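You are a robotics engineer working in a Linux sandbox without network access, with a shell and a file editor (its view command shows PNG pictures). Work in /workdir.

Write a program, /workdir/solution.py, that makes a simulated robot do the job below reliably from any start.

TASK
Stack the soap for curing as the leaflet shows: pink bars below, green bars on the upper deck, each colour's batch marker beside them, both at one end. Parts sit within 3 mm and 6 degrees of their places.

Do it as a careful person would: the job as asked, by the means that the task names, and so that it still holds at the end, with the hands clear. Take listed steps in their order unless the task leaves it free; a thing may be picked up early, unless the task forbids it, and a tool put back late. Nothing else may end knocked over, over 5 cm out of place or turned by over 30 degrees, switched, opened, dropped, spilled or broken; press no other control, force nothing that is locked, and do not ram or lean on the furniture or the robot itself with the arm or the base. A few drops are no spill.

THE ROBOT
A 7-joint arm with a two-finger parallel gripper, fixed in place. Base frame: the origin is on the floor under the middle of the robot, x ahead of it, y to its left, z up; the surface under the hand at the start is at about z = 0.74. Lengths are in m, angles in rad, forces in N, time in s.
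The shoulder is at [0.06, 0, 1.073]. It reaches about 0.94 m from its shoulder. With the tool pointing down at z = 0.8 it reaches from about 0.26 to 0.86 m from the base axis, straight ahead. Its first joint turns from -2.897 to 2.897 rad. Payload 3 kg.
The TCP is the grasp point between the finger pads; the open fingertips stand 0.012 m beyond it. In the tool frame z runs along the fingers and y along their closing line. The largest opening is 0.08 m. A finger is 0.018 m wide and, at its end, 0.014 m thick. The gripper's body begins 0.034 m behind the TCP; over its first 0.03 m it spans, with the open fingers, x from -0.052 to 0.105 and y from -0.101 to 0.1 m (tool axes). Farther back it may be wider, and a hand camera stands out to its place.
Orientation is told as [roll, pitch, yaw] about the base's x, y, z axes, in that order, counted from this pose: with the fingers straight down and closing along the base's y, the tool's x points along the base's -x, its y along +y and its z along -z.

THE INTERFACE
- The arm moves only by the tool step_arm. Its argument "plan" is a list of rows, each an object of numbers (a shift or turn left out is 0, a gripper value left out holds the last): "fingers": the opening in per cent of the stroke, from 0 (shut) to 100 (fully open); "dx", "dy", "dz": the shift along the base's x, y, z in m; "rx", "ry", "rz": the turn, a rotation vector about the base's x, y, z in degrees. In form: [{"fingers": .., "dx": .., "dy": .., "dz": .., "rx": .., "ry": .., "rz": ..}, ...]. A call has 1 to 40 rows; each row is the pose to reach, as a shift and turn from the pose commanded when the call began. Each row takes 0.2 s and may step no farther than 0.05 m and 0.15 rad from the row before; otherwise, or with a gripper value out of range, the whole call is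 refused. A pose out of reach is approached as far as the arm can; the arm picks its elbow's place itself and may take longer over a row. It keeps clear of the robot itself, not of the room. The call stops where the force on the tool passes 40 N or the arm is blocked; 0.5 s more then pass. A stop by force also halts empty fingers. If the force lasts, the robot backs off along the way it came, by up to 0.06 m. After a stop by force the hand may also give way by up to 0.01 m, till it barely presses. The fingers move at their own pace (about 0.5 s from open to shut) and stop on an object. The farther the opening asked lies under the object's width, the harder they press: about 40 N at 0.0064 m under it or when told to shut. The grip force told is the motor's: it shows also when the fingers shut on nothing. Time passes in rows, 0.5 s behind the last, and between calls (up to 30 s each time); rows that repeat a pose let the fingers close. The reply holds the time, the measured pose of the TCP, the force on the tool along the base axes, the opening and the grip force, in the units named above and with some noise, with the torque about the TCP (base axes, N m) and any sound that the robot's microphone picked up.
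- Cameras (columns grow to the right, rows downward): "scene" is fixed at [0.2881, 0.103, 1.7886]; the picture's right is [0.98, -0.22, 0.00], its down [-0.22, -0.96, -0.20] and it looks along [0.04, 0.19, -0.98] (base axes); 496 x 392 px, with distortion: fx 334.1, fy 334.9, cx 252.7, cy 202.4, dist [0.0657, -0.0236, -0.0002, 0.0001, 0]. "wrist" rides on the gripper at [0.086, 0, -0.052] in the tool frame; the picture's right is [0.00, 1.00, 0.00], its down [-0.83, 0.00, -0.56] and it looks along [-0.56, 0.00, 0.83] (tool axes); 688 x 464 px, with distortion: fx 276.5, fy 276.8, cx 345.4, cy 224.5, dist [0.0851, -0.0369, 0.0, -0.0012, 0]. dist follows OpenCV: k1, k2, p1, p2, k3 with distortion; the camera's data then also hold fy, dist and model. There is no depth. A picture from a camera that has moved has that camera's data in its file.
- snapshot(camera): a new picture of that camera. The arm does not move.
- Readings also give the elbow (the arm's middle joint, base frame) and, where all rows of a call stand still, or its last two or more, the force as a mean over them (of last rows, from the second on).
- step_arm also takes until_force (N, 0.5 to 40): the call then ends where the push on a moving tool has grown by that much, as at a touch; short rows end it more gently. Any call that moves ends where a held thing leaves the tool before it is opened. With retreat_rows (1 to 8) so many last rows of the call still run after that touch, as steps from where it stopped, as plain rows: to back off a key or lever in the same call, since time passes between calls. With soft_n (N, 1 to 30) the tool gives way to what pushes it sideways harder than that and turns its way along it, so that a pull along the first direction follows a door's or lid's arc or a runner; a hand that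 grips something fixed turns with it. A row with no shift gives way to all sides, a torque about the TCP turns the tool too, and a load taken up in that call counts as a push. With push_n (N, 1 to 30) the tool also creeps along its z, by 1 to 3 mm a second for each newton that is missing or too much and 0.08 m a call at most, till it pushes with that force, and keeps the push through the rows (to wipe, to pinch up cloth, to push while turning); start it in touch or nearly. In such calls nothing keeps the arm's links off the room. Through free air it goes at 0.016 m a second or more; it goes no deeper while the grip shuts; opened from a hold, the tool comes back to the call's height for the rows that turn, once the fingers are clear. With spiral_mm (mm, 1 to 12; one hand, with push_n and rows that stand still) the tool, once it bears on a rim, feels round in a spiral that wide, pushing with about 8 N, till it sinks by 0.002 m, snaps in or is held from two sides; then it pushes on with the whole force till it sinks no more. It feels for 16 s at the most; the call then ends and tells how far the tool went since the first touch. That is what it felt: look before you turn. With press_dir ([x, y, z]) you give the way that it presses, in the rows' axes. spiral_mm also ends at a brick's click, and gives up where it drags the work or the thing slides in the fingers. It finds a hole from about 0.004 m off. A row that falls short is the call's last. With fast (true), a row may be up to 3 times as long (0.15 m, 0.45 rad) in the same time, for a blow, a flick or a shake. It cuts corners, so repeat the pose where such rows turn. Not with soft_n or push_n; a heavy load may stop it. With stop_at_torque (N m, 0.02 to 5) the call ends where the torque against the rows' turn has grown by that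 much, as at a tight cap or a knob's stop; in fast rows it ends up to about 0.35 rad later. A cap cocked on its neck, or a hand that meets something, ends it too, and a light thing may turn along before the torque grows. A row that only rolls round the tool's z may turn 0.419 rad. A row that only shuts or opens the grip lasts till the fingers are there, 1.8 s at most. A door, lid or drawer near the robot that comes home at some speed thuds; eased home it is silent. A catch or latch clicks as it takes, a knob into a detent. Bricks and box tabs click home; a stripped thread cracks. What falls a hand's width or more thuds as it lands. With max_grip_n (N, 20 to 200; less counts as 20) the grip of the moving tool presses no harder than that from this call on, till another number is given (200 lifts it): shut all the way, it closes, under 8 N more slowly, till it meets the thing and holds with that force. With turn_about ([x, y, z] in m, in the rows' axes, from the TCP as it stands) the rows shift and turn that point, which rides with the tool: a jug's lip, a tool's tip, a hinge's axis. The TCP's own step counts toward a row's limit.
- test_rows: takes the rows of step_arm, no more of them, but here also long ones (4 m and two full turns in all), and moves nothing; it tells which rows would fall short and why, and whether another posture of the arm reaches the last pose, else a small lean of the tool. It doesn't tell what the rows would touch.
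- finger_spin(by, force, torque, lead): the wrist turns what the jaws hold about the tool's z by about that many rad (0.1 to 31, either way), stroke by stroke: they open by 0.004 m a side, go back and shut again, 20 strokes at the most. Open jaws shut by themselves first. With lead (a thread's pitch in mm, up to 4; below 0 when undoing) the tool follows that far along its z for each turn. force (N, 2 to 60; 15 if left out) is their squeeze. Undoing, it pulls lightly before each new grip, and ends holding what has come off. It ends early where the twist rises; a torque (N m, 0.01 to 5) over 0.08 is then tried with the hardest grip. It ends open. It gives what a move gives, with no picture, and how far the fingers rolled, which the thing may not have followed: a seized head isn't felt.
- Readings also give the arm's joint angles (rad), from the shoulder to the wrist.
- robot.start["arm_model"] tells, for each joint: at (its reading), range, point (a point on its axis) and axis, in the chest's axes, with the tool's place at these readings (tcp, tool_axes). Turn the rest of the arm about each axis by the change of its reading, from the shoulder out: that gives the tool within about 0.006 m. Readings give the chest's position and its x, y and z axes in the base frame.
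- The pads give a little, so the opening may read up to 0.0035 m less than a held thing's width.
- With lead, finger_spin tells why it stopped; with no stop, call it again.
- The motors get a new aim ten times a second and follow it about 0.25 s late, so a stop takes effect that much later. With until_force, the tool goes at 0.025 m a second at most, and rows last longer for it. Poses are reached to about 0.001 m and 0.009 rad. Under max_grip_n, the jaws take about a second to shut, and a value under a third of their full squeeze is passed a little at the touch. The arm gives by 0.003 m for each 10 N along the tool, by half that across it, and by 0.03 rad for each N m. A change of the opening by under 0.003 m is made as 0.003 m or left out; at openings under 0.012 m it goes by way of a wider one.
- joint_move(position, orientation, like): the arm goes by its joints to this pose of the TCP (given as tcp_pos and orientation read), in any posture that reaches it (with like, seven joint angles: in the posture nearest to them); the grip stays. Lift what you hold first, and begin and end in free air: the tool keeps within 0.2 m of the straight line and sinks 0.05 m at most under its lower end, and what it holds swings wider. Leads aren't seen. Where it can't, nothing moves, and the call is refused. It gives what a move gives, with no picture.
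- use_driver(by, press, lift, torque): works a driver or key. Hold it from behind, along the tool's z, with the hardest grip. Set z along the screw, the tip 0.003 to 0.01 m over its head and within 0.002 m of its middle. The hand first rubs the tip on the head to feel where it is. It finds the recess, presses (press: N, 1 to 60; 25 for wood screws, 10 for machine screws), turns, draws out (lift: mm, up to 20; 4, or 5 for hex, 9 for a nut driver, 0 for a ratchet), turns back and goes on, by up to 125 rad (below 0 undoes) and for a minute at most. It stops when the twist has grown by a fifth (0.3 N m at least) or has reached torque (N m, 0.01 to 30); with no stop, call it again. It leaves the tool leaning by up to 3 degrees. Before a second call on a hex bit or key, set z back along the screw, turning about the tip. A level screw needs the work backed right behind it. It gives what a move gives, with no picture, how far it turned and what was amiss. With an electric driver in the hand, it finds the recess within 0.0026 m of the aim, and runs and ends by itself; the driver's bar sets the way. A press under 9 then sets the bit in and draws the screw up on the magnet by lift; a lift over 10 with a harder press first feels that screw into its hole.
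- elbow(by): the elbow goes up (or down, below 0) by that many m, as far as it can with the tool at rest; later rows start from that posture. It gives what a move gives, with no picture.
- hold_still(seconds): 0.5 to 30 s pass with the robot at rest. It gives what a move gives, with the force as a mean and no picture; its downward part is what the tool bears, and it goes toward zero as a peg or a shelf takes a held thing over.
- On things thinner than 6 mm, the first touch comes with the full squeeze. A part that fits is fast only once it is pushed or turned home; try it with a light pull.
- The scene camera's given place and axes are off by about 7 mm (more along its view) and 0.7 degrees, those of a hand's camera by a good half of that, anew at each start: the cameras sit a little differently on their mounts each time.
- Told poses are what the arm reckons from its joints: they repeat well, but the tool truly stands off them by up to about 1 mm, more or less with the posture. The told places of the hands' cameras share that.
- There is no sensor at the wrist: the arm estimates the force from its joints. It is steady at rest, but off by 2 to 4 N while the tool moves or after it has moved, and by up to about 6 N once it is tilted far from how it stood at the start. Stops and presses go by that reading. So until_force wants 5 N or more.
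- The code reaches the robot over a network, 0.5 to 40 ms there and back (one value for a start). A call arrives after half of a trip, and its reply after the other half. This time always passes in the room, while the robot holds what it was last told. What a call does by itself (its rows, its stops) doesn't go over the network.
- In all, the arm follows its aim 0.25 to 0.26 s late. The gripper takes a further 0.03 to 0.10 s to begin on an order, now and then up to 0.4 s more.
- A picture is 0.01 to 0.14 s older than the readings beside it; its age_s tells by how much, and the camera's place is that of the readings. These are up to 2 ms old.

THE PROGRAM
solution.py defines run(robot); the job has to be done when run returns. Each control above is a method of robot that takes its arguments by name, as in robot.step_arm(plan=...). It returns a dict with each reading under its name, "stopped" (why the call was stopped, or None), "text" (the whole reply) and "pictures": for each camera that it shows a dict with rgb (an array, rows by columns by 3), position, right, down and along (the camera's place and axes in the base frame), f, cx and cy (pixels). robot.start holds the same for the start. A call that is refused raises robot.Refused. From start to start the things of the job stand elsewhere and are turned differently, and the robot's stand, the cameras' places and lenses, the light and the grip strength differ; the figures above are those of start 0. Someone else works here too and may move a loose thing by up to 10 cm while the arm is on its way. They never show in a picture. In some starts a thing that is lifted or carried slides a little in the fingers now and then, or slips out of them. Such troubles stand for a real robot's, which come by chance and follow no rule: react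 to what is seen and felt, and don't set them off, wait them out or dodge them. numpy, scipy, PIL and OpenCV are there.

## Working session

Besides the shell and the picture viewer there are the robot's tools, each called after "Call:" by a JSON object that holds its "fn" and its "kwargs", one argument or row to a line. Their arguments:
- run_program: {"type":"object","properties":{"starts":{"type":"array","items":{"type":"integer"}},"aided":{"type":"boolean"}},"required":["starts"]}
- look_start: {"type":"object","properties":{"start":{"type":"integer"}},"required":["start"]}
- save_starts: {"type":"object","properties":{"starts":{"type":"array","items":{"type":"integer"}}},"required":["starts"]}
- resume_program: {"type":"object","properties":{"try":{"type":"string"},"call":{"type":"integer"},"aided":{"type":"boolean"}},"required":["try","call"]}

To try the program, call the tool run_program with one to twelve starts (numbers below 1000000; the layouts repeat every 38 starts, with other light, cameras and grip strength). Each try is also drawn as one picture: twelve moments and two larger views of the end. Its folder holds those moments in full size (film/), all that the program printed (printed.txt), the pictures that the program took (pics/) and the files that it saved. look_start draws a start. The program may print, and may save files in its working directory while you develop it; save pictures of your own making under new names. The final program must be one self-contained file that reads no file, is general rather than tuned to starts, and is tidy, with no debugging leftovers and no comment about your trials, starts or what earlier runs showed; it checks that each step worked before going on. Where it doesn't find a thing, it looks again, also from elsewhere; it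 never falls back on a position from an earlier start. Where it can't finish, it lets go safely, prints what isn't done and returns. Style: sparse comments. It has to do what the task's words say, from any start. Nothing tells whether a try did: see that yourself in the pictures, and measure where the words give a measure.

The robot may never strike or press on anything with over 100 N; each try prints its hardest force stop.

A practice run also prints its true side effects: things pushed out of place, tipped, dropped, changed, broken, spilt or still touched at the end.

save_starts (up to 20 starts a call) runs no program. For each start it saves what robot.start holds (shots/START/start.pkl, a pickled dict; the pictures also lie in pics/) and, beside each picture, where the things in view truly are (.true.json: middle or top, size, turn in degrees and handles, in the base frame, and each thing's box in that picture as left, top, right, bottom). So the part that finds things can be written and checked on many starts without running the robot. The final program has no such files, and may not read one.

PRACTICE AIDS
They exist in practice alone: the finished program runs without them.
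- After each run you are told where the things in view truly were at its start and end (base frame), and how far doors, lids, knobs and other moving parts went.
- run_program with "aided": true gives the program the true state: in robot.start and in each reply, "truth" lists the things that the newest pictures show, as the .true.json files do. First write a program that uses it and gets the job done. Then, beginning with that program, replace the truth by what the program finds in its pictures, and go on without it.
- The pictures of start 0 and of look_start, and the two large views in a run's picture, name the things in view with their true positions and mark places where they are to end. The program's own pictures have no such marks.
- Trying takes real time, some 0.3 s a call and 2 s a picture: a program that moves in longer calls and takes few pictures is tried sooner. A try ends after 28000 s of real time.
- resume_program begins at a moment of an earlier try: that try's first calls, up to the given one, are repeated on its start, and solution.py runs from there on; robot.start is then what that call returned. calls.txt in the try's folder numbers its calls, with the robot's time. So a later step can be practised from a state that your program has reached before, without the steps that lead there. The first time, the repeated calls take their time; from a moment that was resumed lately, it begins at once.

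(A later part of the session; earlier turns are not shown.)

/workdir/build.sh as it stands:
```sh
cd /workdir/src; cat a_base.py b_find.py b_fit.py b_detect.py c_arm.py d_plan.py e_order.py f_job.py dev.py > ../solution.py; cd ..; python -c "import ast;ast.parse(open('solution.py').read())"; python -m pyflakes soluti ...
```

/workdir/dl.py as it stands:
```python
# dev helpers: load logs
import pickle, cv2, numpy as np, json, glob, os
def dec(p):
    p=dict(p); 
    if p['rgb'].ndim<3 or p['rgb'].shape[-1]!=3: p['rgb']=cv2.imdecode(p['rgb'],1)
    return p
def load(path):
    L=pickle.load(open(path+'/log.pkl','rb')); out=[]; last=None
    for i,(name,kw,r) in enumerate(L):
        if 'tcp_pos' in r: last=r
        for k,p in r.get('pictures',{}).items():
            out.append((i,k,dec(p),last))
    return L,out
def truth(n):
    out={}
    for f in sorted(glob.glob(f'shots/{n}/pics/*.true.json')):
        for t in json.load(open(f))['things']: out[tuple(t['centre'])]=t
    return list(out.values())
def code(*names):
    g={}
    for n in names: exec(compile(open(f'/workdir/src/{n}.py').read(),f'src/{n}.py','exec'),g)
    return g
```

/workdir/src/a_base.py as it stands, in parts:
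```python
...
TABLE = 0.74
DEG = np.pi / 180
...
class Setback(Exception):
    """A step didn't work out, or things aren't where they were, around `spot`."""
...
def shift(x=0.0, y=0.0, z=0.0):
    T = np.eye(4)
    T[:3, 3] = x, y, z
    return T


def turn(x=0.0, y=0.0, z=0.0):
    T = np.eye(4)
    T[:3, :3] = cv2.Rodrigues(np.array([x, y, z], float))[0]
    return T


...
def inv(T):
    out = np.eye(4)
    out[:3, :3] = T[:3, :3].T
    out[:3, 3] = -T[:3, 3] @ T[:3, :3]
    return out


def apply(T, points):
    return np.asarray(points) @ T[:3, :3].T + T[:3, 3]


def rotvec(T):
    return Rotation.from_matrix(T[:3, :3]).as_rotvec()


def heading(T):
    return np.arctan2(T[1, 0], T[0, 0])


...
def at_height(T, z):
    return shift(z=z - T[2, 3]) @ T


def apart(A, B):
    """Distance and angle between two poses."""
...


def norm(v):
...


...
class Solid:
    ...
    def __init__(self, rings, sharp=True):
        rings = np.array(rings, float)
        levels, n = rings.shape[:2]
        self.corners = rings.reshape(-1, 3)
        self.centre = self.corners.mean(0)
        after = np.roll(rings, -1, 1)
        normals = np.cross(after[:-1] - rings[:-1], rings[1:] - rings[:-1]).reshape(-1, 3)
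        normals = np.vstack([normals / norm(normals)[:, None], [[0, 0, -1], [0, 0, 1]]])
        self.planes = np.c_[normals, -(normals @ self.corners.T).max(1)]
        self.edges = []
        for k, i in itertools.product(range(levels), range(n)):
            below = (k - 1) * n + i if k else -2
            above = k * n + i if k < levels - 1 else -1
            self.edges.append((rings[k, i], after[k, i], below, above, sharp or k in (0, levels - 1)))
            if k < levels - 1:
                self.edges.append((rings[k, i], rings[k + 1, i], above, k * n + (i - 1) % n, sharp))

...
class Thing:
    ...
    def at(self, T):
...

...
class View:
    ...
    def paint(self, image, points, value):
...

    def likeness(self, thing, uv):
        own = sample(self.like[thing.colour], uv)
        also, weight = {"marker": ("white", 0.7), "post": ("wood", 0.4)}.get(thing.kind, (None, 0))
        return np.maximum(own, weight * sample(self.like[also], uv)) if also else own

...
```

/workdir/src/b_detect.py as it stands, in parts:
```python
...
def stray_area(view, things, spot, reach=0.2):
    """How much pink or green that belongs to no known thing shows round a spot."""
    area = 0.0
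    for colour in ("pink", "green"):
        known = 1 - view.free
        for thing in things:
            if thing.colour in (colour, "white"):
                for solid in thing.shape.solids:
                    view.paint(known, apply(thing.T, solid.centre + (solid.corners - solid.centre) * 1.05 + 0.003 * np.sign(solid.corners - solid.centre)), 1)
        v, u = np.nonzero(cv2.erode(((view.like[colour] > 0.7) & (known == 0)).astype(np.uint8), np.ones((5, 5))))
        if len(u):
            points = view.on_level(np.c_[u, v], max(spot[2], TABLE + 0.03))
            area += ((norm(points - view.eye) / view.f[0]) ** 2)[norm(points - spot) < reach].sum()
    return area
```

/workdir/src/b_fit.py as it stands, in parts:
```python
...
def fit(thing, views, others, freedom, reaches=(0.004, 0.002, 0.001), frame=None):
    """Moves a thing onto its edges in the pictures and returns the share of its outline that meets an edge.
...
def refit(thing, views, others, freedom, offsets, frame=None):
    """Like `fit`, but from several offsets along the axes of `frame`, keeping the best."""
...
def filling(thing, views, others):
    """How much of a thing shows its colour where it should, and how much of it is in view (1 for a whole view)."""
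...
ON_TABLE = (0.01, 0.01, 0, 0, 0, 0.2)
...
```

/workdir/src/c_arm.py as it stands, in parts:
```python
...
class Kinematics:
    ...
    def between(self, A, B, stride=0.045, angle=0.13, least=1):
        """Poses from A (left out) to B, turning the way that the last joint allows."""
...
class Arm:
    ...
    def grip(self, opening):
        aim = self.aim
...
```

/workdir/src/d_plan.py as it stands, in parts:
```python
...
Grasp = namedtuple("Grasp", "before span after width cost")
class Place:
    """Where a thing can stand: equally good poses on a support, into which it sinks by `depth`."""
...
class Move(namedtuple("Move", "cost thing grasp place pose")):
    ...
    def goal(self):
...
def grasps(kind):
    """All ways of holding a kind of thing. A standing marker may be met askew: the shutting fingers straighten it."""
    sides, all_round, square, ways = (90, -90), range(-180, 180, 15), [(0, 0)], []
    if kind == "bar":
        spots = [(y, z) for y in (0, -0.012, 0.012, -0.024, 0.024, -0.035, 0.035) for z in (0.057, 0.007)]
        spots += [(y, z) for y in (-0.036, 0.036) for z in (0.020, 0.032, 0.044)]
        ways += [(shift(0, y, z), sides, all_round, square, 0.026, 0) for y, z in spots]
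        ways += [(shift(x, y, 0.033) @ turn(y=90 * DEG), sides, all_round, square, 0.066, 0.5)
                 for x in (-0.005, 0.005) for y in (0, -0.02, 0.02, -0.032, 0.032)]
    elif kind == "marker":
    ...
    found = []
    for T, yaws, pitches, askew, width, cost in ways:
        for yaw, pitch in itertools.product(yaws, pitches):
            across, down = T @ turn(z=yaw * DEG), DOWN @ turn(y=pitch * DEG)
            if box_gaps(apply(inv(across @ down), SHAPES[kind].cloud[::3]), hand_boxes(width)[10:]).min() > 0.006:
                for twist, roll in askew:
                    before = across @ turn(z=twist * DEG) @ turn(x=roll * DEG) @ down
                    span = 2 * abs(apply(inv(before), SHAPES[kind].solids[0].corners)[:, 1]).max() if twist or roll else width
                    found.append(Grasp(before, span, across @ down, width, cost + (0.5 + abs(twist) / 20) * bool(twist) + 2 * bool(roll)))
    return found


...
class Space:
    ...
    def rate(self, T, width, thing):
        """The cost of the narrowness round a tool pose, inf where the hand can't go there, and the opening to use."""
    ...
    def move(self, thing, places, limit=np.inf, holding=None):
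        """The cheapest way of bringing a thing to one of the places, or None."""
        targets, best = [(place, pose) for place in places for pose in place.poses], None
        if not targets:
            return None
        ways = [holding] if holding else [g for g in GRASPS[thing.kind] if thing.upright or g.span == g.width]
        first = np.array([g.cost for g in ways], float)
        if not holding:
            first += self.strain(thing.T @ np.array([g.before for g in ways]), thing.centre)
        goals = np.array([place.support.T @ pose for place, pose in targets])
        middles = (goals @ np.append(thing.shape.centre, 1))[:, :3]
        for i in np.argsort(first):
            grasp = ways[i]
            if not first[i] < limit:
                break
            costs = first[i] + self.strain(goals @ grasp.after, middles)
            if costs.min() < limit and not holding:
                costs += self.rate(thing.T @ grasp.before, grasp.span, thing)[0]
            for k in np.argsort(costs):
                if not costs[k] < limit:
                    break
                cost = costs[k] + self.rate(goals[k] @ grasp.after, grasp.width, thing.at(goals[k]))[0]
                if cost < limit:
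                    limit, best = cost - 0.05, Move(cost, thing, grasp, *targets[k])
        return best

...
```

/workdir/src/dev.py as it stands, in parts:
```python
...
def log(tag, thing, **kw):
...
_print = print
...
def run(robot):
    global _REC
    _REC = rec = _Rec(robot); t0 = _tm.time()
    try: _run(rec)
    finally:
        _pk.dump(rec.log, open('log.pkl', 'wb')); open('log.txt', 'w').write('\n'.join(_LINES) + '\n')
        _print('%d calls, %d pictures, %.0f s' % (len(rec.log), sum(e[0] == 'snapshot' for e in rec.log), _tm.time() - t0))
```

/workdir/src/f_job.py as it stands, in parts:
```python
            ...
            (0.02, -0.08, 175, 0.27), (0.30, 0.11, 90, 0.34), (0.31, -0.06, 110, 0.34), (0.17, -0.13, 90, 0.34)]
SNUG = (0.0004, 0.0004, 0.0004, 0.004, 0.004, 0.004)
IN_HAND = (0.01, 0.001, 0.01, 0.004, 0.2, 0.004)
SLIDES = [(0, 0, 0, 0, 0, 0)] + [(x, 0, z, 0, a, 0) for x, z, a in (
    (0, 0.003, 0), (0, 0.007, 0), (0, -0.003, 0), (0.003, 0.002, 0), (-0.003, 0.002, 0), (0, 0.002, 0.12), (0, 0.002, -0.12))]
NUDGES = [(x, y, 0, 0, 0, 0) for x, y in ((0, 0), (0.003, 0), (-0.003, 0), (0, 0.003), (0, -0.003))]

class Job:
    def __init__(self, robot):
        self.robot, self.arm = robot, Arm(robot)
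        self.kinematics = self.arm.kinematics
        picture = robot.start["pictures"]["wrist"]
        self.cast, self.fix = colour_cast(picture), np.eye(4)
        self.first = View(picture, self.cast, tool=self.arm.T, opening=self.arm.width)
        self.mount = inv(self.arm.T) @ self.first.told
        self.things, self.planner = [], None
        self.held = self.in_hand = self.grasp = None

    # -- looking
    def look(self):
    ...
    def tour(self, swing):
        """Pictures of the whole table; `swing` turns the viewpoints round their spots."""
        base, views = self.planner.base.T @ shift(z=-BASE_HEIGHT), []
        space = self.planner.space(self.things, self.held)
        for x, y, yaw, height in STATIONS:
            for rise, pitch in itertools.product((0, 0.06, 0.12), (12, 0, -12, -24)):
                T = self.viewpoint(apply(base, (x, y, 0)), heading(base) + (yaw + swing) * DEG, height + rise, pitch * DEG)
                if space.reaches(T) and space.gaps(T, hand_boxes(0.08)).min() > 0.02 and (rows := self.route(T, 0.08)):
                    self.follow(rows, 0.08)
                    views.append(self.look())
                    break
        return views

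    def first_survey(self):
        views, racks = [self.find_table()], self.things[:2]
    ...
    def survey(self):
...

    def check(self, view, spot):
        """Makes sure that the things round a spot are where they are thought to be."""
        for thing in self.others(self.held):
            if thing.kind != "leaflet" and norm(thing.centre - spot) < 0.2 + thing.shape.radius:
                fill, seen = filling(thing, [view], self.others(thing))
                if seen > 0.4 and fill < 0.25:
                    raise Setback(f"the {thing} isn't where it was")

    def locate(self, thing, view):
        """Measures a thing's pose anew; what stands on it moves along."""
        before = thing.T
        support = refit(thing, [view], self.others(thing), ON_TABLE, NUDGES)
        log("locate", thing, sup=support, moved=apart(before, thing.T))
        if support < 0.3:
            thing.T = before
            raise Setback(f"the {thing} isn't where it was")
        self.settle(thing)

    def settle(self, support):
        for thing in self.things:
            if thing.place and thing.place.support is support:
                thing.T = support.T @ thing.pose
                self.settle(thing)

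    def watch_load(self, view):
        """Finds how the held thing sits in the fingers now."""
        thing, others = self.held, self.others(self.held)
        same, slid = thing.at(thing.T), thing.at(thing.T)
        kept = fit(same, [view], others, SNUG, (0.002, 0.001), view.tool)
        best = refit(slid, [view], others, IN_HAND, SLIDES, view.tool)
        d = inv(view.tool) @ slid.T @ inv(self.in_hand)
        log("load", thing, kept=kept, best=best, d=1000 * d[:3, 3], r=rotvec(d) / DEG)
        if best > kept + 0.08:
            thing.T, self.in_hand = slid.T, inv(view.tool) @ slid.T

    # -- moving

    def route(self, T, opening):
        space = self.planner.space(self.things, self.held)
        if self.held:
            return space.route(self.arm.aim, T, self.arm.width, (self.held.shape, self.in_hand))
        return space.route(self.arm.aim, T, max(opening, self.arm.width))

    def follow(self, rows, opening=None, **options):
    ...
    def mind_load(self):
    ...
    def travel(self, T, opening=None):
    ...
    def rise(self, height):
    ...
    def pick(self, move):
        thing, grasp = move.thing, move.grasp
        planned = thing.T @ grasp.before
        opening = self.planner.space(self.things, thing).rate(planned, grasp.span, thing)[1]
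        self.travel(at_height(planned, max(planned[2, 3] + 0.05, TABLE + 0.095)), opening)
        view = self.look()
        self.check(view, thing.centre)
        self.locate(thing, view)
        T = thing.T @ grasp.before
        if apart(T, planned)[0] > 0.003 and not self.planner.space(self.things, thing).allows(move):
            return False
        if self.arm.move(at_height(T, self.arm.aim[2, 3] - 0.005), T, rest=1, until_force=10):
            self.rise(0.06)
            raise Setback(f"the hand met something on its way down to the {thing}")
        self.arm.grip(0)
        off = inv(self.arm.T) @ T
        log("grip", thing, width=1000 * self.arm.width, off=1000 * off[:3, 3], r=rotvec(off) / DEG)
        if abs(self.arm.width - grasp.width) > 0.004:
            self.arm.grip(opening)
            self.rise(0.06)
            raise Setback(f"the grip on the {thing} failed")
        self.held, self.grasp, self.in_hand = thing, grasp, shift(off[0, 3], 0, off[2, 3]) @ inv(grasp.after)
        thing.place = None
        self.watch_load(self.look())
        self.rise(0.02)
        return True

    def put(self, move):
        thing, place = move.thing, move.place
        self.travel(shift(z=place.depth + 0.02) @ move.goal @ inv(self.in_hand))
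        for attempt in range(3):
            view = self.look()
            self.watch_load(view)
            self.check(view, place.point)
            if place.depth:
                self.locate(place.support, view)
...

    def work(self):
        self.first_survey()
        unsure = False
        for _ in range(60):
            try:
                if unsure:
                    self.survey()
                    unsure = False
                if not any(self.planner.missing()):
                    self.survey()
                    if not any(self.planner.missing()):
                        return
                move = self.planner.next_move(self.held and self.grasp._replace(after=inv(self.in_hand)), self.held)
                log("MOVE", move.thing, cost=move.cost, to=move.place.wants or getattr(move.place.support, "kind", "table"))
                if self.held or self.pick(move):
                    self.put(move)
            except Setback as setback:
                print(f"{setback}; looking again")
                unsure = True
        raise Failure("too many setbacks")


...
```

View /workdir/v/a.png

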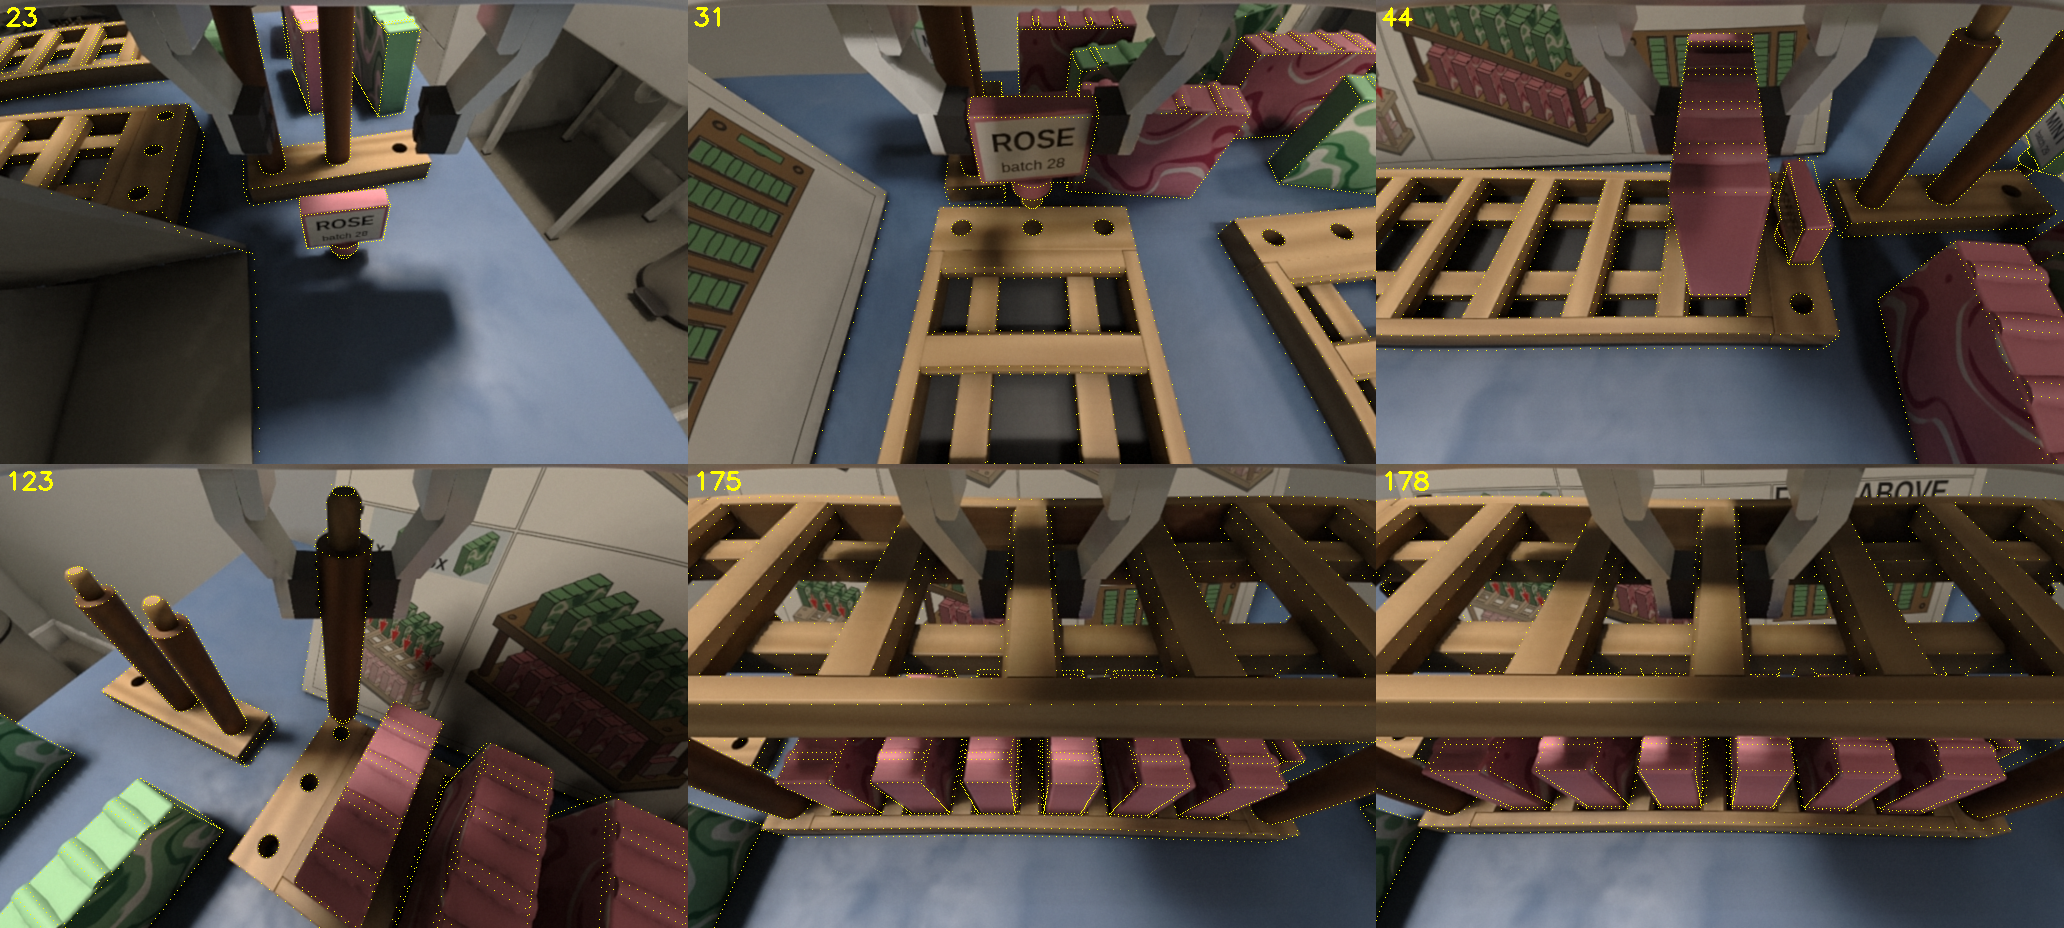

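```bash
cd /workdir; python - <<'E'
p='src/d_plan.py'; s=open(p).read()
s=s.replace('''"""All ways of holding a kind of thing. A standing marker may be met askew: the shutting fingers straighten it."""''',
'''"""All ways of holding a kind of thing. A standing marker may be met askew: fingers on its faces straighten it."""''')
s=s.replace('''                    found.append(Grasp(before, span, across @ down, width, cost + (0.5 + abs(twist) / 20) * bool(twist) + 2 * bool(roll)))''',
'''                    extra = (0.5 + abs(twist) / 20) * bool(twist) + 2 * bool(roll)
                    if width < 0.02:
                        found.append(Grasp(before, span, across @ down, width, cost + extra))
                    else:
                        found.append(Grasp(before, span, before, min(span, width + 0.002), cost + 2 * extra))''')
s=s.replace("if thing.upright or g.span == g.width]","if thing.upright or np.allclose(g.before, g.after)]")
open(p,'w').write(s)

p='src/a_base.py'; s=open(p).read()
s=s.replace('''    def likeness(self, thing, uv):''','''    def hide(self, thing):
        for solid, image in itertools.product(thing.shape.solids, (self.free, self.frame)):
            self.paint(image, apply(thing.T, solid.swollen), 0)

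    def likeness(self, thing, uv):''')
s=s.replace('''        after = np.roll(rings, -1, 1)
''','''        self.swollen = self.corners + 0.004 * np.sign(np.round(self.corners - self.centre, 6))
        after = np.roll(rings, -1, 1)
''')
open(p,'w').write(s)
p='src/b_detect.py'; s=open(p).read()
s=s.replace("apply(thing.T, solid.centre + (solid.corners - solid.centre) * 1.05 + 0.003 * np.sign(solid.corners - solid.centre))","apply(thing.T, solid.swollen)")
open(p,'w').write(s)

p='src/f_job.py'; s=open(p).read()
s=s.replace('''                    views.append(self.look())
                    break
''','''                    views.append(self.look())
                    if self.held:
                        views[-1].hide(self.held)
                    break
''')
a=s.index('    def check(self'); b=s.index('    def settle(')
s=s[:a]+'''    def check(self, view, spot):
        """Makes sure that the things round a spot are where they are thought to be, and no others."""
        for thing in self.others(self.held):
            if thing.kind != "leaflet" and norm(thing.centre - spot) < 0.15 + thing.shape.radius:
                fill, seen = filling(thing, [view], self.others(thing))
                if seen > 0.4 and fill < 0.25:
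                    raise Setback(f"the {thing} isn't where it was")
        if stray_area(view, self.things, spot) > 2e-4:
            raise Setback("something new is in the way")

    def locate(self, thing, view, margin):
        """Measures a thing's pose anew and takes it over if it fits better by the margin; what stands on it moves along."""
        same, moved, others = thing.at(thing.T), thing.at(thing.T), self.others(thing)
        kept = fit(same, [view], others, SNUG, (0.002, 0.001))
        best = refit(moved, [view], others, ON_TABLE, NUDGES)
        log("locate", thing, kept=kept, best=best, moved=apart(moved.T, thing.T))
        if max(kept, best) < 0.3:
            raise Setback(f"the {thing} isn't where it was")
        if best > kept + margin:
            thing.T = moved.T
            self.settle(thing)

'''+s[b:]
a=s.index('    def watch_load('); b=s.index('    # -- moving')
s=s[:a]+'''    def watch_load(self, first=False):
        """Takes a picture and follows any slide of the held thing by comparing it with how it showed before."""
        view, thing, others = self.look(), self.held, self.others(self.held)
        same, slid = (thing.at(view.tool @ self.shown) for _ in range(2))
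        kept = fit(same, [view], others, CLOSE if first else SNUG, (0.002, 0.002, 0.001), view.tool)
        best = refit(slid, [view], others, IN_HAND, SLIDES, view.tool)
        d = inv(view.tool) @ slid.T @ inv(self.shown); e = inv(view.tool) @ same.T @ inv(self.shown)
        log("load", thing, kept=kept, e=1000 * e[:3, 3], best=best, d=1000 * d[:3, 3], r=rotvec(d) / DEG)
        if best > kept + 0.12:
            self.in_hand = inv(view.tool) @ slid.T @ inv(self.shown) @ self.in_hand
            self.shown, thing.T = inv(view.tool) @ slid.T, view.tool @ self.in_hand
        elif first:
            self.shown = inv(view.tool) @ same.T
        return view

'''+s[b:]
s=s.replace('''        self.locate(thing, view)
        T = thing.T @ grasp.before''','''        self.locate(thing, view, -0.05)
        T = thing.T @ grasp.before''')
s=s.replace('''        self.held, self.grasp, self.in_hand = thing, grasp, shift(off[0, 3], 0, off[2, 3]) @ inv(grasp.after)
        thing.place = None
        self.watch_load(self.look())
''','''        self.origin = Place(self.planner.table, inv(self.planner.table.T) @ thing.T, 0, (0,))
        self.held, self.grasp, thing.place = thing, grasp, None
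        self.in_hand = self.shown = shift(off[0, 3], 0, off[2, 3]) @ inv(grasp.after)
        self.watch_load(first=True)
''')
a=s.index('    def put(self'); b=s.index('    def work(')
s=s[:a]+'''    def lower(self, move, offset):
        """Lowers the held thing till it touches, giving way sideways in a hole. Returns how far it is from its seat."""
        depth = move.place.depth
        T = shift(*apply(turn(z=heading(self.arm.aim)), (*offset, 0))) @ move.goal @ inv(self.in_hand)
        above = shift(z=depth + 0.005) @ T
        self.follow(self.kinematics.between(self.arm.aim, above, 0.01) + [above])
        off = inv(T) @ self.arm.T
        for force in (8, 12, 12):
            touched = self.arm.move(shift(z=-0.004) @ T, until_force=force)
            self.mind_load()
            short = self.arm.T[2, 3] - T[2, 3]
            log("down", move.thing, off=1000 * off[:3, 3], r=rotvec(off) / DEG, touched=bool(touched), short=1000 * short, f=self.arm.reply["force"])
            if not touched and short < -0.002:
                T = shift(z=-0.004) @ T
            elif 0.002 < short < depth - 0.002:
                T = shift(*np.clip(2e-4 * np.array(self.arm.reply["force"][:2]), -0.002, 0.002)) @ at_height(self.arm.T, T[2, 3])
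            else:
                break
        if abs(short) > 0.002:
            self.watch_load()
        return (self.arm.T @ self.in_hand)[2, 3] - move.goal[2, 3]

    def put(self, move):
        thing, place = move.thing, move.place
        self.travel(shift(z=place.depth + 0.02) @ move.goal @ inv(self.in_hand))
        view = self.watch_load()
        self.check(view, place.point)
        if place.depth and thing.kind != "deck":
            self.locate(place.support, view, 0.08)
        space = self.planner.space(self.things, thing)
        opening = space.rate(move.goal @ inv(self.in_hand), self.grasp.width, thing.at(move.goal))[1]
        if opening is None:
            raise Setback(f"there is no room for putting down the {thing}")
        for offset in PROBES if place.depth else PROBES[:2]:
            if self.lower(move, offset) < 0.0035:
                break
            self.rise(0.006)
        else:
            self.rise(0.02)
            raise Setback(f"the {thing} doesn't go in")
        self.arm.grip(opening)
        thing.T, thing.place, thing.pose, self.held = move.goal, place, move.pose, None
        self.rise(0.05)
        self.inspect(thing)

    def inspect(self, thing):
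        """Looks at a thing that was just put down; if it is off its place, it will be taken up again."""
        view, found = self.look(), thing.at(thing.T)
        support = fit(found, [view], self.others(thing), ON_TABLE)
        distance, angle = apart(found.T, thing.T)
        log("put", thing, sup=support, d=1000 * (inv(thing.T) @ found.T)[:3, 3], r=rotvec(inv(thing.T) @ found.T) / DEG)
        if support < 0.3:
            raise Setback(f"the {thing} doesn't stand as it should")
        crooked = distance > 0.0027 and thing.kind == "bar" or angle > 3.5 * DEG and thing.kind == "marker"
        if not thing.done or crooked and self.redone[thing] < 2:
            self.redone[thing] += thing.done
            thing.T, thing.place = found.T, None

    def put_back(self):
        self.put(Move(0, self.held, self.grasp, self.origin, self.origin.poses[0]))

    def recover(self):
        self.rise(max(0.01, TABLE + 0.13 - self.arm.T[2, 3]))
        if self.held is self.planner.deck:
            self.put_back()
        self.survey()

'''+s[b:]
s=s.replace('''                if unsure:
                    self.survey()
''','''                if unsure:
                    self.recover()
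''')
s=s.replace('''IN_HAND = (''','''CLOSE = (0.0007, 0.0007, 0.0007, 0.003, 0.003, 0.003)
IN_HAND = (''')
s=s.replace('''SNUG = (0.0004, 0.0004, 0.0004, 0.004, 0.004, 0.004)''','''SNUG = (0.0002, 0.0002, 0.0002, 0.002, 0.002, 0.002)''')
s=s.replace('''NUDGES = [''','''PROBES = 0.0025 * np.array([(0, 0), (0, 0), (1, 0), (-1, 0), (0, 1), (0, -1), (2, 0), (-2, 0)])
NUDGES = [''')
s=s.replace('''        self.held = self.in_hand = self.grasp = None
''','''        self.held = self.grasp = self.origin = self.in_hand = self.shown = None
        self.redone = Counter()
''')
open(p,'w').write(s)
p='src/dev.py'; s=open(p).read()
s=s.replace("_print('%d calls, %d pictures, %.0f s' % (len(rec.log), sum(e[0] == 'snapshot' for e in rec.log), _tm.time() - t0))","_print('%d calls, %d pictures, %.0f s, cpu %.0f s' % (len(rec.log), sum(e[0] == 'snapshot' for e in rec.log), _tm.time() - t0, _tm.process_time()))")
open(p,'w').write(s)
E
sh build.sh; (timeout 550 python t7.py 2 3 5 7 9 0 > /tmp/o1 2>&1 &) ; timeout 550 python t7.py 13 14 17 18 6 10 > /tmp/o2 2>&1; sleep 30; cat /tmp/o1 /tmp/o2 | sed 's/[pg]B[0-9.]* //g; s/P0.[01] //g'
```

```text
2 pM3.2 D1.7 gM0.2 13s 598
3 P0.0>deck(8s) pM4.8/25,25 gB1.2/15,15>table D1.7 gM3.3/30,30 31s 615
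5 pM4.2/19,10 pB1.5/15,15 D1.7 gM0.2 gB4.0/15,15 13s 614
7 pM1.7/20,20 D1.7 gM0.2 gB4.0/15,15 13s 538
9 pM1.9/10,10 P0.0>deck P0.5/15,15>deck gM6.9/30,30>holder gB0.1>table D1.8 gM1.6/10,10 gB4.0/15,15 17s 698
13 pM0.5 D1.7 gM3.5/20,20 gB4.0/15,15 16s 560
14 pM0.6/10,10 D1.7 gM0.2 gB4.0/15,15 gB3.4/30,30>table 16s 570
17 pM0.8 gB1.6>table D1.7 gM0.6 gB4.2/15,15 11s 659
18 pM1.1 D1.7 gM0.1 11s 576
6 P0.0>deck(5s) gB0.5/15,15>table pM6.9/30,30>deck(10s) pM0.6/10,10 D1.7 gM0.3 36s 675
10 pM11.4/47,45>deck pM0.6/10,10 D1.7 gM1.6/25,25 gB3.9/15,15 15s 655
```

Call:
{"fn": "run_program", "kwargs": {
  "starts": [2,0,9,10]
}}

```text
start 2: the program ran to its end; ended at 470 s after 318 calls; force stops 0; side effects: cs mint3 is still touched; picture: runs/010_start2/film.png
truly, at the start (base frame, m): rack base middle [0.511, 0.44, 0.754], turned -49.0 degrees; upper deck middle [0.369, 0.309, 0.749], turned -43.0 degrees; rack post middle [0.366, 0.623, 0.804], turned 45.0 degrees; rack post middle [0.332, 0.657, 0.804], turned 45.0 degrees; rack post middle [0.687, 0.302, 0.804], turned 45.0 degrees; rack post middle [0.721, 0.268, 0.804], turned 45.0 degrees; pink soap bar middle [0.21, 0.446, 0.773], turned 47.0 degrees; pink soap bar middle [0.092, 0.519, 0.773], turned 25.0 degrees; pink soap bar middle [0.556, 0.104, 0.773], turned 46.0 degrees; pink soap bar middle [0.242, 0.566, 0.773], turned 50.0 degrees; pink soap bar middle [0.602, 0.228, 0.773], turned 36.0 degrees; pink soap bar middle [0.7, 0.174, 0.773], turned 42.0 degrees; pink batch marker middle [0.392, 0.701, 0.765], turned 131.0 degrees; green soap bar middle [0.166, 0.487, 0.773], turned 40.0 degrees; green soap bar middle [0.487, 0.125, 0.773], turned 31.0 degrees; green soap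 bar middle [0.612, 0.071, 0.773], turned -109.0 degrees
truly, at the end (base frame, m): rack base middle [0.511, 0.44, 0.754], turned -49.0 degrees; upper deck middle [0.512, 0.439, 0.872], turned -49.0 degrees; rack post middle [0.378, 0.53, 0.815], turned 27.0 degrees; rack post middle [0.584, 0.295, 0.815], turned 26.0 degrees; rack post middle [0.438, 0.583, 0.815], turned 121.0 degrees; pink soap bar middle [0.558, 0.386, 0.793], turned 41.0 degrees; pink soap bar middle [0.527, 0.42, 0.793], turned 41.0 degrees; pink soap bar middle [0.467, 0.49, 0.793], turned 41.0 degrees; pink soap bar middle [0.587, 0.352, 0.793], turned 41.0 degrees; pink soap bar middle [0.435, 0.525, 0.793], turned 41.0 degrees; pink soap bar middle [0.496, 0.455, 0.793], turned 41.0 degrees; pink batch marker middle [0.615, 0.322, 0.78], turned -138.0 degrees; green soap bar middle [0.527, 0.419, 0.906], turned 41.0 degrees; green soap bar middle [0.588, 0.351, 0.906], turned 41.0 degrees; green soap bar middle [0.497, 0.455, 0.906], turned -139.0 degrees; green soap bar middle [0.479, 0.212, 0.984], turned 16.0 degrees
[266] ** the post isn't where it was; looking again
[318] ** Not finished: can't find the green bar, green bar, green bar.
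319 calls, 108 pictures, 768 s, cpu 63 s

start 0: the program ran to its end; ended at 653 s after 400 calls; force stops 0; side effects: none; picture: runs/010_start0/film.png
truly, at the start (base frame, m): rack base middle [0.413, 0.42, 0.754], turned -45.0 degrees; upper deck middle [0.31, 0.322, 0.749], turned -41.0 degrees; rack post middle [0.295, 0.623, 0.804], turned 45.0 degrees; rack post middle [0.261, 0.657, 0.804], turned 45.0 degrees; rack post middle [0.616, 0.302, 0.804], turned 45.0 degrees; rack post middle [0.65, 0.268, 0.804], turned 45.0 degrees; pink soap bar middle [0.132, 0.448, 0.773], turned -132.0 degrees; pink soap bar middle [0.052, 0.541, 0.773], turned 48.0 degrees; pink soap bar middle [0.458, 0.086, 0.773], turned -134.0 degrees; pink soap bar middle [0.178, 0.574, 0.773], turned 41.0 degrees; pink soap bar middle [0.516, 0.221, 0.773], turned 32.0 degrees; pink soap bar middle [0.609, 0.125, 0.773], turned 34.0 degrees; pink batch marker middle [0.214, 0.639, 0.748], turned 0.0 degrees; green soap bar middle [0.086, 0.487, 0.773], turned 42.0 degrees; green soap bar middle [0.416, 0.113, 0.773], turned 41.0 degrees; green soap bar middle [0.527, 0.044, 0.773], turned 92.0 degrees
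truly, at the end (base frame, m): rack base middle [0.413, 0.42, 0.754], turned -45.0 degrees; upper deck middle [0.413, 0.42, 0.872], turned -45.0 degrees; rack post middle [0.274, 0.503, 0.815], turned 38.0 degrees; rack post middle [0.496, 0.28, 0.815], turned 4.0 degrees; pink soap bar middle [0.43, 0.403, 0.793], turned -135.0 degrees; pink soap bar middle [0.463, 0.37, 0.793], turned 45.0 degrees; pink soap bar middle [0.33, 0.501, 0.793], turned -135.0 degrees; pink soap bar middle [0.396, 0.434, 0.793], turned 46.0 degrees; pink soap bar middle [0.365, 0.467, 0.793], turned 45.0 degrees; pink soap bar middle [0.495, 0.337, 0.793], turned 45.0 degrees; green soap bar middle [0.429, 0.401, 0.906], turned 45.0 degrees; green soap bar middle [0.33, 0.502, 0.906], turned 45.0 degrees; green soap bar middle [0.397, 0.435, 0.906], turned 45.0 degrees; green soap bar middle [0.494, 0.336, 0.906], turned -135.0 degrees; green soap bar middle [0.462, 0.37, 0.906], turned 45.0 degrees; green soap bar middle [0.365, 0.467, 0.906], turned 45.0 degrees
[298] ** STOP stopped in row 12: the held thing left the tool; the commanded pose is now the measured one
[298] ** the green bar slipped out; looking again
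[400] ** The stack is complete.
401 calls, 129 pictures, 959 s, cpu 151 s

start 9: the program ran to its end; ended at 1784 s after 1183 calls; force stops 0; side effects: none; picture: runs/010_start9/film.png
truly, at the start (base frame, m): rack base middle [0.349, 0.525, 0.754], turned -2.0 degrees; upper deck middle [0.352, 0.366, 0.749], turned 2.0 degrees; rack post middle [0.118, 0.599, 0.804], turned 90.0 degrees; rack post middle [0.07, 0.599, 0.804], turned 90.0 degrees; rack post middle [0.572, 0.599, 0.804], turned 90.0 degrees; rack post middle [0.62, 0.599, 0.804], turned 90.0 degrees; pink soap bar middle [0.12, 0.354, 0.773], turned 87.0 degrees; pink soap bar middle [0.003, 0.347, 0.773], turned 91.0 degrees; pink soap bar middle [0.63, 0.339, 0.773], turned 78.0 degrees; pink soap bar middle [0.076, 0.527, 0.773], turned 89.0 degrees; pink soap bar middle [0.565, 0.513, 0.773], turned 83.0 degrees; pink soap bar middle [0.684, 0.481, 0.773], turned 97.0 degrees; pink batch marker middle [0.009, 0.77, 0.765], turned 39.0 degrees; green soap bar middle [0.058, 0.378, 0.773], turned 87.0 degrees; green soap bar middle [0.567, 0.358, 0.773], turned 88.0 degrees; green soap bar middle [0.713, 0.371, 0.773], turned 73.0 degrees
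truly, at the end (base frame, m): rack base middle [0.349, 0.525, 0.754], turned -2.0 degrees; upper deck middle [0.352, 0.366, 0.749], turned 2.0 degrees; rack post middle [0.118, 0.599, 0.804], turned 90.0 degrees; rack post middle [0.07, 0.599, 0.804], turned 90.0 degrees; rack post middle [0.572, 0.599, 0.804], turned 90.0 degrees; rack post middle [0.62, 0.599, 0.804], turned 90.0 degrees; pink soap bar middle [0.466, 0.521, 0.793], turned 88.0 degrees; pink soap bar middle [0.003, 0.347, 0.773], turned 91.0 degrees; pink soap bar middle [0.63, 0.339, 0.773], turned 78.0 degrees; pink soap bar middle [0.418, 0.522, 0.793], turned 88.0 degrees; pink soap bar middle [0.565, 0.513, 0.773], turned 83.0 degrees; pink soap bar middle [0.684, 0.481, 0.773], turned 97.0 degrees; pink batch marker middle [0.506, 0.521, 0.78], turned 89.0 degrees; green soap bar middle [0.058, 0.378, 0.773], turned 87.0 degrees; green soap bar middle [0.567, 0.358, 0.773], turned 88.0 degrees; green soap bar middle [0.713, 0.371, 0.773], turned 73.0 degrees
king again
[283] ** something new is in the way; looking again
[303] ** something new is in the way; looking again
[323] ** something new is in the way; looking again
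[343] ** something new is in the way; looking again
[363] ** something new is in the way; looking again
[383] ** something new is in the way; looking again
[403] ** something new is in the way; looking again
[423] ** something new is in the way; looking again
[443] ** something new is in the way; looking again
[463] ** something new is in the way; looking again
[483] ** something new is in the way; looking again
[503] ** something new is in the way; looking again
[523] ** something new is in the way; looking again
[543] ** something new is in the way; looking again
[563] ** something new is in the way; looking again
[583] ** something new is in the way; looking again
[603] ** something new is in the way; looking again
[623] ** something new is in the way; looking again
[643] ** something new is in the way; looking again
[663] ** something new is in the way; looking again
[683] ** something new is in the way; looking again
[703] ** something new is in the way; looking again
[723] ** something new is in the way; looking again
[743] ** something new is in the way; looking again
[763] ** something new is in the way; looking again
[783] ** something new is in the way; looking again
[803] ** something new is in the way; looking again
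[823] ** something new is in the way; looking again
[843] ** something new is in the way; looking again
[863] ** something new is in the way; looking again
[883] ** something new is in the way; looking again
[903] ** something new is in the way; looking again
[923] ** something new is in the way; looking again
[943] ** something new is in the way; looking again
[963] ** something new is in the way; looking again
[983] ** something new is in the way; looking again
[1003] ** something new is in the way; looking again
[1023] ** something new is in the way; looking again
[1043] ** something new is in the way; looking again
[1063] ** something new is in the way; looking again
[1083] ** something new is in the way; looking again
[1103] ** something new is in the way; looking again
[1123] ** something new is in the way; looking again
[1143] ** something new is in the way; looking again
[1163] ** something new is in the way; looking again
[1183] ** something new is in the way; looking again
[1183] ** Not finished: too many setbacks.
1184 calls, 526 pictures, 2037 s, cpu 195 s

start 10: the program ran to its end; ended at 197 s after 143 calls; force stops 0; side effects: cs rose0 on the floor; picture: runs/010_start10/film.png
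truly, at the start (base frame, m): rack base middle [0.721, -0.091, 0.754], turned -95.0 degrees; upper deck middle [0.532, -0.1, 0.749], turned -104.0 degrees; rack post middle [0.749, 0.132, 0.804], turned 0.0 degrees; rack post middle [0.749, 0.18, 0.804], turned 0.0 degrees; rack post middle [0.749, -0.322, 0.804], turned 0.0 degrees; rack post middle [0.749, -0.37, 0.804], turned 0.0 degrees; pink soap bar middle [0.523, 0.119, 0.773], turned -6.0 degrees; pink soap bar middle [0.527, 0.254, 0.773], turned 3.0 degrees; pink soap bar middle [0.491, -0.374, 0.773], turned 1.0 degrees; pink soap bar middle [0.656, 0.18, 0.773], turned 13.0 degrees; pink soap bar middle [0.636, -0.314, 0.773], turned -5.0 degrees; pink soap bar middle [0.637, -0.436, 0.773], turned 149.0 degrees; pink batch marker middle [0.906, 0.259, 0.765], turned -151.0 degrees; green soap bar middle [0.502, 0.178, 0.773], turned 5.0 degrees; green soap bar middle [0.483, -0.316, 0.773], turned 1.0 degrees; green soap bar middle [0.52, -0.435, 0.773], turned 3.0 degrees
truly, at the end (base frame, m): rack base middle [0.721, -0.091, 0.754], turned -95.0 degrees; upper deck middle [0.532, -0.1, 0.749], turned -104.0 degrees; rack post middle [0.749, 0.132, 0.804], turned 0.0 degrees; rack post middle [0.749, 0.18, 0.804], turned 0.0 degrees; rack post middle [0.749, -0.322, 0.804], turned 0.0 degrees; rack post middle [0.749, -0.37, 0.804], turned 0.0 degrees; pink soap bar middle [0.712, -0.207, 0.793], turned -4.0 degrees; pink soap bar middle [0.491, -0.374, 0.773], turned 1.0 degrees; pink soap bar middle [0.656, 0.18, 0.773], turned 13.0 degrees; pink soap bar middle [0.636, -0.314, 0.773], turned -5.0 degrees; pink soap bar middle [0.713, -0.16, 0.793], turned 175.0 degrees; pink batch marker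 middle [0.906, 0.259, 0.765], turned -151.0 degrees; green soap bar middle [0.502, 0.178, 0.773], turned 5.0 degrees; green soap bar middle [0.483, -0.316, 0.773], turned 1.0 degrees; green soap bar middle [0.52, -0.435, 0.773], turned 3.0 degrees; green soap bar middle [0.659, 0.123, 0.773], turned -1.0 degrees
[87] ** the pink bar doesn't go in; looking again
[91] ** STOP stopped in row 5: the held thing left the tool; the commanded pose is now the measured one
[91] ** the pink bar slipped out; looking again
[143] ** Not finished: can't find the pink bar.
144 calls, 53 pictures, 297 s, cpu 39 s
```

```bash
cd /workdir; echo 10; grep -v stock runs/010_start10/log.txt | sed -n '17,60p' | cut -c1-150; echo 2; grep -v stock runs/010_start2/log.txt | grep -A40 '^\[24[0-9]' | tail -22| cut -c1-150; grep stock runs/010_start2/log.txt | head -20 | cut -c1-120; python rl.py 010_start10 59,62,65,69,70,73 3
```

```text
10
[46] MOVE pink bar cost=1.94 to=('bar', 'pink')
[48] locate pink bar kept=0.76 best=0.93 moved=0.6mm/0.2°
[50] grip pink bar width=25.70 off=(-0.4 0.2 -0.6) r=(0.0 0.0 0.2)
[51] load pink bar kept=0.88 e=(-0.4 0.5 -0.3) best=0.89 d=(-1.2 0.5 -0.8) r=(0.0 -0.3 0.1)
[54] load pink bar kept=0.37 e=(0.0 0.0 -0.0) best=0.50 d=(-0.5 0.1 4.9) r=(0.0 1.5 -0.0)
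[54] locate base kept=0.57 best=0.55 moved=0.4mm/0.0°
[56] down pink bar off=(-0.8 -0.5 -15.4) r=(-0.1 0.2 0.1) touched=True short=15.18 f=(-1.3 0.7 2.3)
[57] load pink bar kept=0.41 e=(0.0 -0.0 -0.0) best=0.45 d=(-0.5 -0.0 -2.2) r=(0.0 0.9 -0.0)
[60] down pink bar off=(-0.6 -0.4 -15.2) r=(-0.1 0.1 -0.3) touched=True short=15.18 f=(-1.4 1.4 2.4)
[61] load pink bar kept=0.43 e=(0.0 0.0 -0.0) best=0.42 d=(-0.1 0.1 -2.1) r=(0.0 0.7 0.0)
[64] down pink bar off=(-1.2 0.8 -15.1) r=(0.4 -0.5 0.0) touched=True short=14.88 f=(3.4 1.0 0.7)
[65] load pink bar kept=0.46 e=(0.0 -0.1 0.0) best=0.49 d=(-1.7 -0.1 8.8) r=(0.0 4.5 -0.0)
[68] down pink bar off=(0.8 -0.2 -14.9) r=(0.0 0.3 0.0) touched=True short=14.78 f=(-1.6 1.3 2.8)
[69] load pink bar kept=0.43 e=(0.0 0.0 0.0) best=0.44 d=(-0.2 0.1 -2.7) r=(0.0 0.6 -0.0)
[72] down pink bar off=(-0.3 0.2 -14.6) r=(0.0 0.3 0.0) touched=True short=14.58 f=(-0.6 1.7 2.6)
[73] load pink bar kept=0.44 e=(0.0 0.1 -0.0) best=0.45 d=(-0.7 0.1 2.0) r=(0.0 1.5 0.0)
[76] down pink bar off=(-0.5 -0.9 -14.7) r=(-0.2 -0.1 0.0) touched=True short=14.68 f=(-1.0 -0.8 2.1)
[77] load pink bar kept=0.46 e=(0.0 -0.1 -0.0) best=0.42 d=(0.4 -0.1 4.1) r=(0.0 0.3 0.0)
[80] down pink bar off=(-2.1 1.2 -15.5) r=(-0.1 -0.7 0.0) touched=True short=16.08 f=(4.3 0.7 -0.7)
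[81] load pink bar kept=0.49 e=(-0.0 0.0 -0.0) best=0.45 d=(0.3 0.0 3.7) r=(0.0 -0.3 0.0)
[84] down pink bar off=(0.3 -0.2 -14.6) r=(0.2 1.1 0.0) touched=True short=14.48 f=(-2.2 0.7 2.3)
[85] load pink bar kept=0.40 e=(-0.0 0.2 -0.0) best=0.45 d=(0.1 0.4 1.5) r=(-0.0 0.1 0.0)
[87] ** the pink bar doesn't go in; looking again
[91] ** STOP stopped in row 5: the held thing left the tool; the commanded pose is now the measured one
[91] SOUND thud
[91] ** the pink bar slipped out; looking again
[92] SOUND thud, thud
[143] ** Not finished: can't find the pink bar.
2
[240] load green bar kept=0.77 e=(0.0 -0.3 -0.1) best=0.84 d=(0.5 -0.3 -0.6) r=(0.0 -0.5 -0.0)
[240] locate deck kept=0.64 best=0.63 moved=0.2mm/0.0°
[242] down green bar off=(-0.2 0.1 -12.8) r=(-0.1 0.2 0.2) touched=False short=-0.40 f=(-2.7 0.1 4.5)
[245] put green bar sup=0.79 d=(0.4 0.4 0.0) r=(0.0 0.0 -0.4)
[245] MOVE green bar cost=2.15 to=('bar', 'green')
[247] locate green bar kept=0.60 best=0.88 moved=1.7mm/0.2°
[249] grip green bar width=25.90 off=(0.5 -0.3 0.5) r=(-0.2 0.2 0.2)
[250] load green bar kept=0.84 e=(-0.0 -0.5 -0.7) best=0.84 d=(0.6 -0.5 -0.8) r=(-0.0 -0.3 0.1)
[253] load green bar kept=0.85 e=(-0.0 0.1 -0.1) best=0.83 d=(0.6 0.1 0.5) r=(-0.0 0.3 0.0)
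[253] locate deck kept=0.71 best=0.71 moved=0.4mm/0.1°
[255] down green bar off=(-0.0 0.2 -12.7) r=(-0.0 -0.1 -0.2) touched=False short=0.00 f=(-3.6 -0.2 5.5)
[258] put green bar sup=0.85 d=(-0.1 0.3 0.0) r=(0.0 0.0 -0.4)
[258] MOVE green bar cost=2.68 to=('bar', 'green')
[260] locate green bar kept=0.75 best=0.83 moved=1.0mm/0.1°
[262] grip green bar width=25.90 off=(0.4 0.5 -0.5) r=(-0.0 -0.1 0.1)
[263] load green bar kept=0.88 e=(-0.1 -0.4 -0.2) best=0.88 d=(-0.6 -0.4 -1.4) r=(0.0 1.4 -0.1)
[266] load green bar kept=0.90 e=(0.0 0.1 0.0) best=0.89 d=(0.3 0.1 -0.2) r=(0.0 0.2 -0.0)
[266] ** the post isn't where it was; looking again
[318] ** Not finished: can't find the green bar, green bar, green bar.
[284] stock post sup=0.76 fill=0.87 seen=0.92 moved=1.0mm/0.7°
[284] stock post sup=0.69 fill=0.85 seen=1.53 moved=0.9mm/2.5°
[284] stock green marker sup=0.78 fill=0.76 seen=2.16 moved=0.5mm/0.9°
[284] stock pink bar sup=0.78 fill=1.00 seen=2.04 moved=2.4mm/0.6°
[284] stock post sup=0.72 fill=0.70 seen=3.49 moved=1.0mm/2.6°
[284] stock pink bar sup=0.74 fill=0.99 seen=2.02 moved=2.1mm/0.5°
[284] stock pink bar sup=0.77 fill=0.98 seen=1.67 moved=0.9mm/0.3°
[284] stock pink bar sup=0.80 fill=0.93 seen=1.81 moved=2.9mm/1.1°
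[284] stock pink bar sup=0.80 fill=0.99 seen=1.15 moved=2.0mm/0.4°
[284] stock post sup=0.77 fill=0.86 seen=3.74 moved=0.2mm/2.0°
[284] stock holder sup=0.74 fill=0.98 seen=2.27 moved=0.3mm/0.1°
[284] stock pink bar sup=0.72 fill=1.00 seen=1.62 moved=0.6mm/0.3°
[284] stock green bar sup=0.61 fill=0.96 seen=1.59 moved=2.4mm/1.5°
[284] stock pink marker sup=0.77 fill=0.80 seen=3.08 moved=0.5mm/1.5°
[284] stock green bar sup=0.45 fill=0.88 seen=2.99 moved=0.7mm/0.8°
[284] stock green bar sup=0.26 fill=0.96 seen=0.97 moved=1.1mm/2.5°
[284] stock green bar sup=0.57 fill=0.88 seen=2.99 moved=1.4mm/2.2°
[284] stock holder sup=0.75 fill=0.93 seen=2.43 moved=0.2mm/0.0°
[284] stock green bar sup=0.34 fill=0.97 seen=1.89 moved=1.1mm/0.6°
[301] stock post sup=0.80 fill=0.98 seen=0.68 moved=1.5mm/2.7°Traceback (most recent call last):
  File "/workdir/rl.py", line 25, in <module>
    v,W,h=unpack(S[i]); im=draw(v,W); cv2.putText(im,str(i),(5,25),0,0.8,(0,255,255),2); ims.append(im)
                 ~^^^
KeyError: 59
```

```bash
cd /workdir; python rl.py 010_start10 51,54,57,65,69,85 3; cp v/a.png v/b.png; python rl.py 010_start2 266,270,272,274,276,280 3;  sed -n '1,200p' runs/010_start9/log.txt | grep -v stock | sed -n '19,32p' | cut -c1-150; grep -n -B3 -A8 'left the tool' runs/010_start0/log.txt | grep -v stock | cut -c1-150
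```

```text
[68] MOVE pink bar cost=1.97 to=('bar', 'pink')
[70] locate pink bar kept=0.85 best=0.87 moved=0.4mm/0.1°
[72] grip pink bar width=26.00 off=(-0.1 0.1 -0.1) r=(0.0 0.1 0.1)
[73] load pink bar kept=0.72 e=(-0.0 0.2 -0.3) best=0.86 d=(-0.4 0.4 -1.4) r=(0.0 -0.1 -0.0)
[76] load pink bar kept=0.78 e=(0.0 0.0 -0.0) best=0.80 d=(-0.2 0.0 -0.0) r=(-0.0 0.9 0.1)
[76] locate base kept=0.49 best=0.48 moved=0.8mm/0.1°
[78] down pink bar off=(0.1 0.2 -12.6) r=(0.0 0.0 -0.1) touched=True short=1.41 f=(-0.1 1.4 4.1)
[81] put pink bar sup=0.87 d=(0.0 -0.3 0.0) r=(0.0 0.0 -0.0)
[81] MOVE pink bar cost=2.03 to=('bar', 'pink')
[83] ** something new is in the way; looking again
[101] MOVE pink bar cost=2.03 to=('bar', 'pink')
[103] ** something new is in the way; looking again
[121] MOVE pink bar cost=2.03 to=('bar', 'pink')
[123] ** something new is in the way; looking again
163-[293] locate green bar kept=0.65 best=0.96 moved=1.2mm/0.1°
164-[295] grip green bar width=25.80 off=(-0.1 -0.7 -0.5) r=(0.0 -0.1 -0.0)
165-[296] load green bar kept=0.86 e=(-0.7 0.8 -0.7) best=0.87 d=(-0.9 0.8 -0.7) r=(0.1 -0.4 0.0)
166:[298] ** STOP stopped in row 12: the held thing left the tool; the commanded pose is now the measured one
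167-[298] SOUND thud
168-[298] ** the green bar slipped out; looking againTraceback (most recent call last):
  File "/workdir/rl.py", line 25, in <module>
    v,W,h=unpack(S[i]); im=draw(v,W); cv2.putText(im,str(i),(5,25),0,0.8,(0,255,255),2); ims.append(im)
                 ~^^^
KeyError: 270
```

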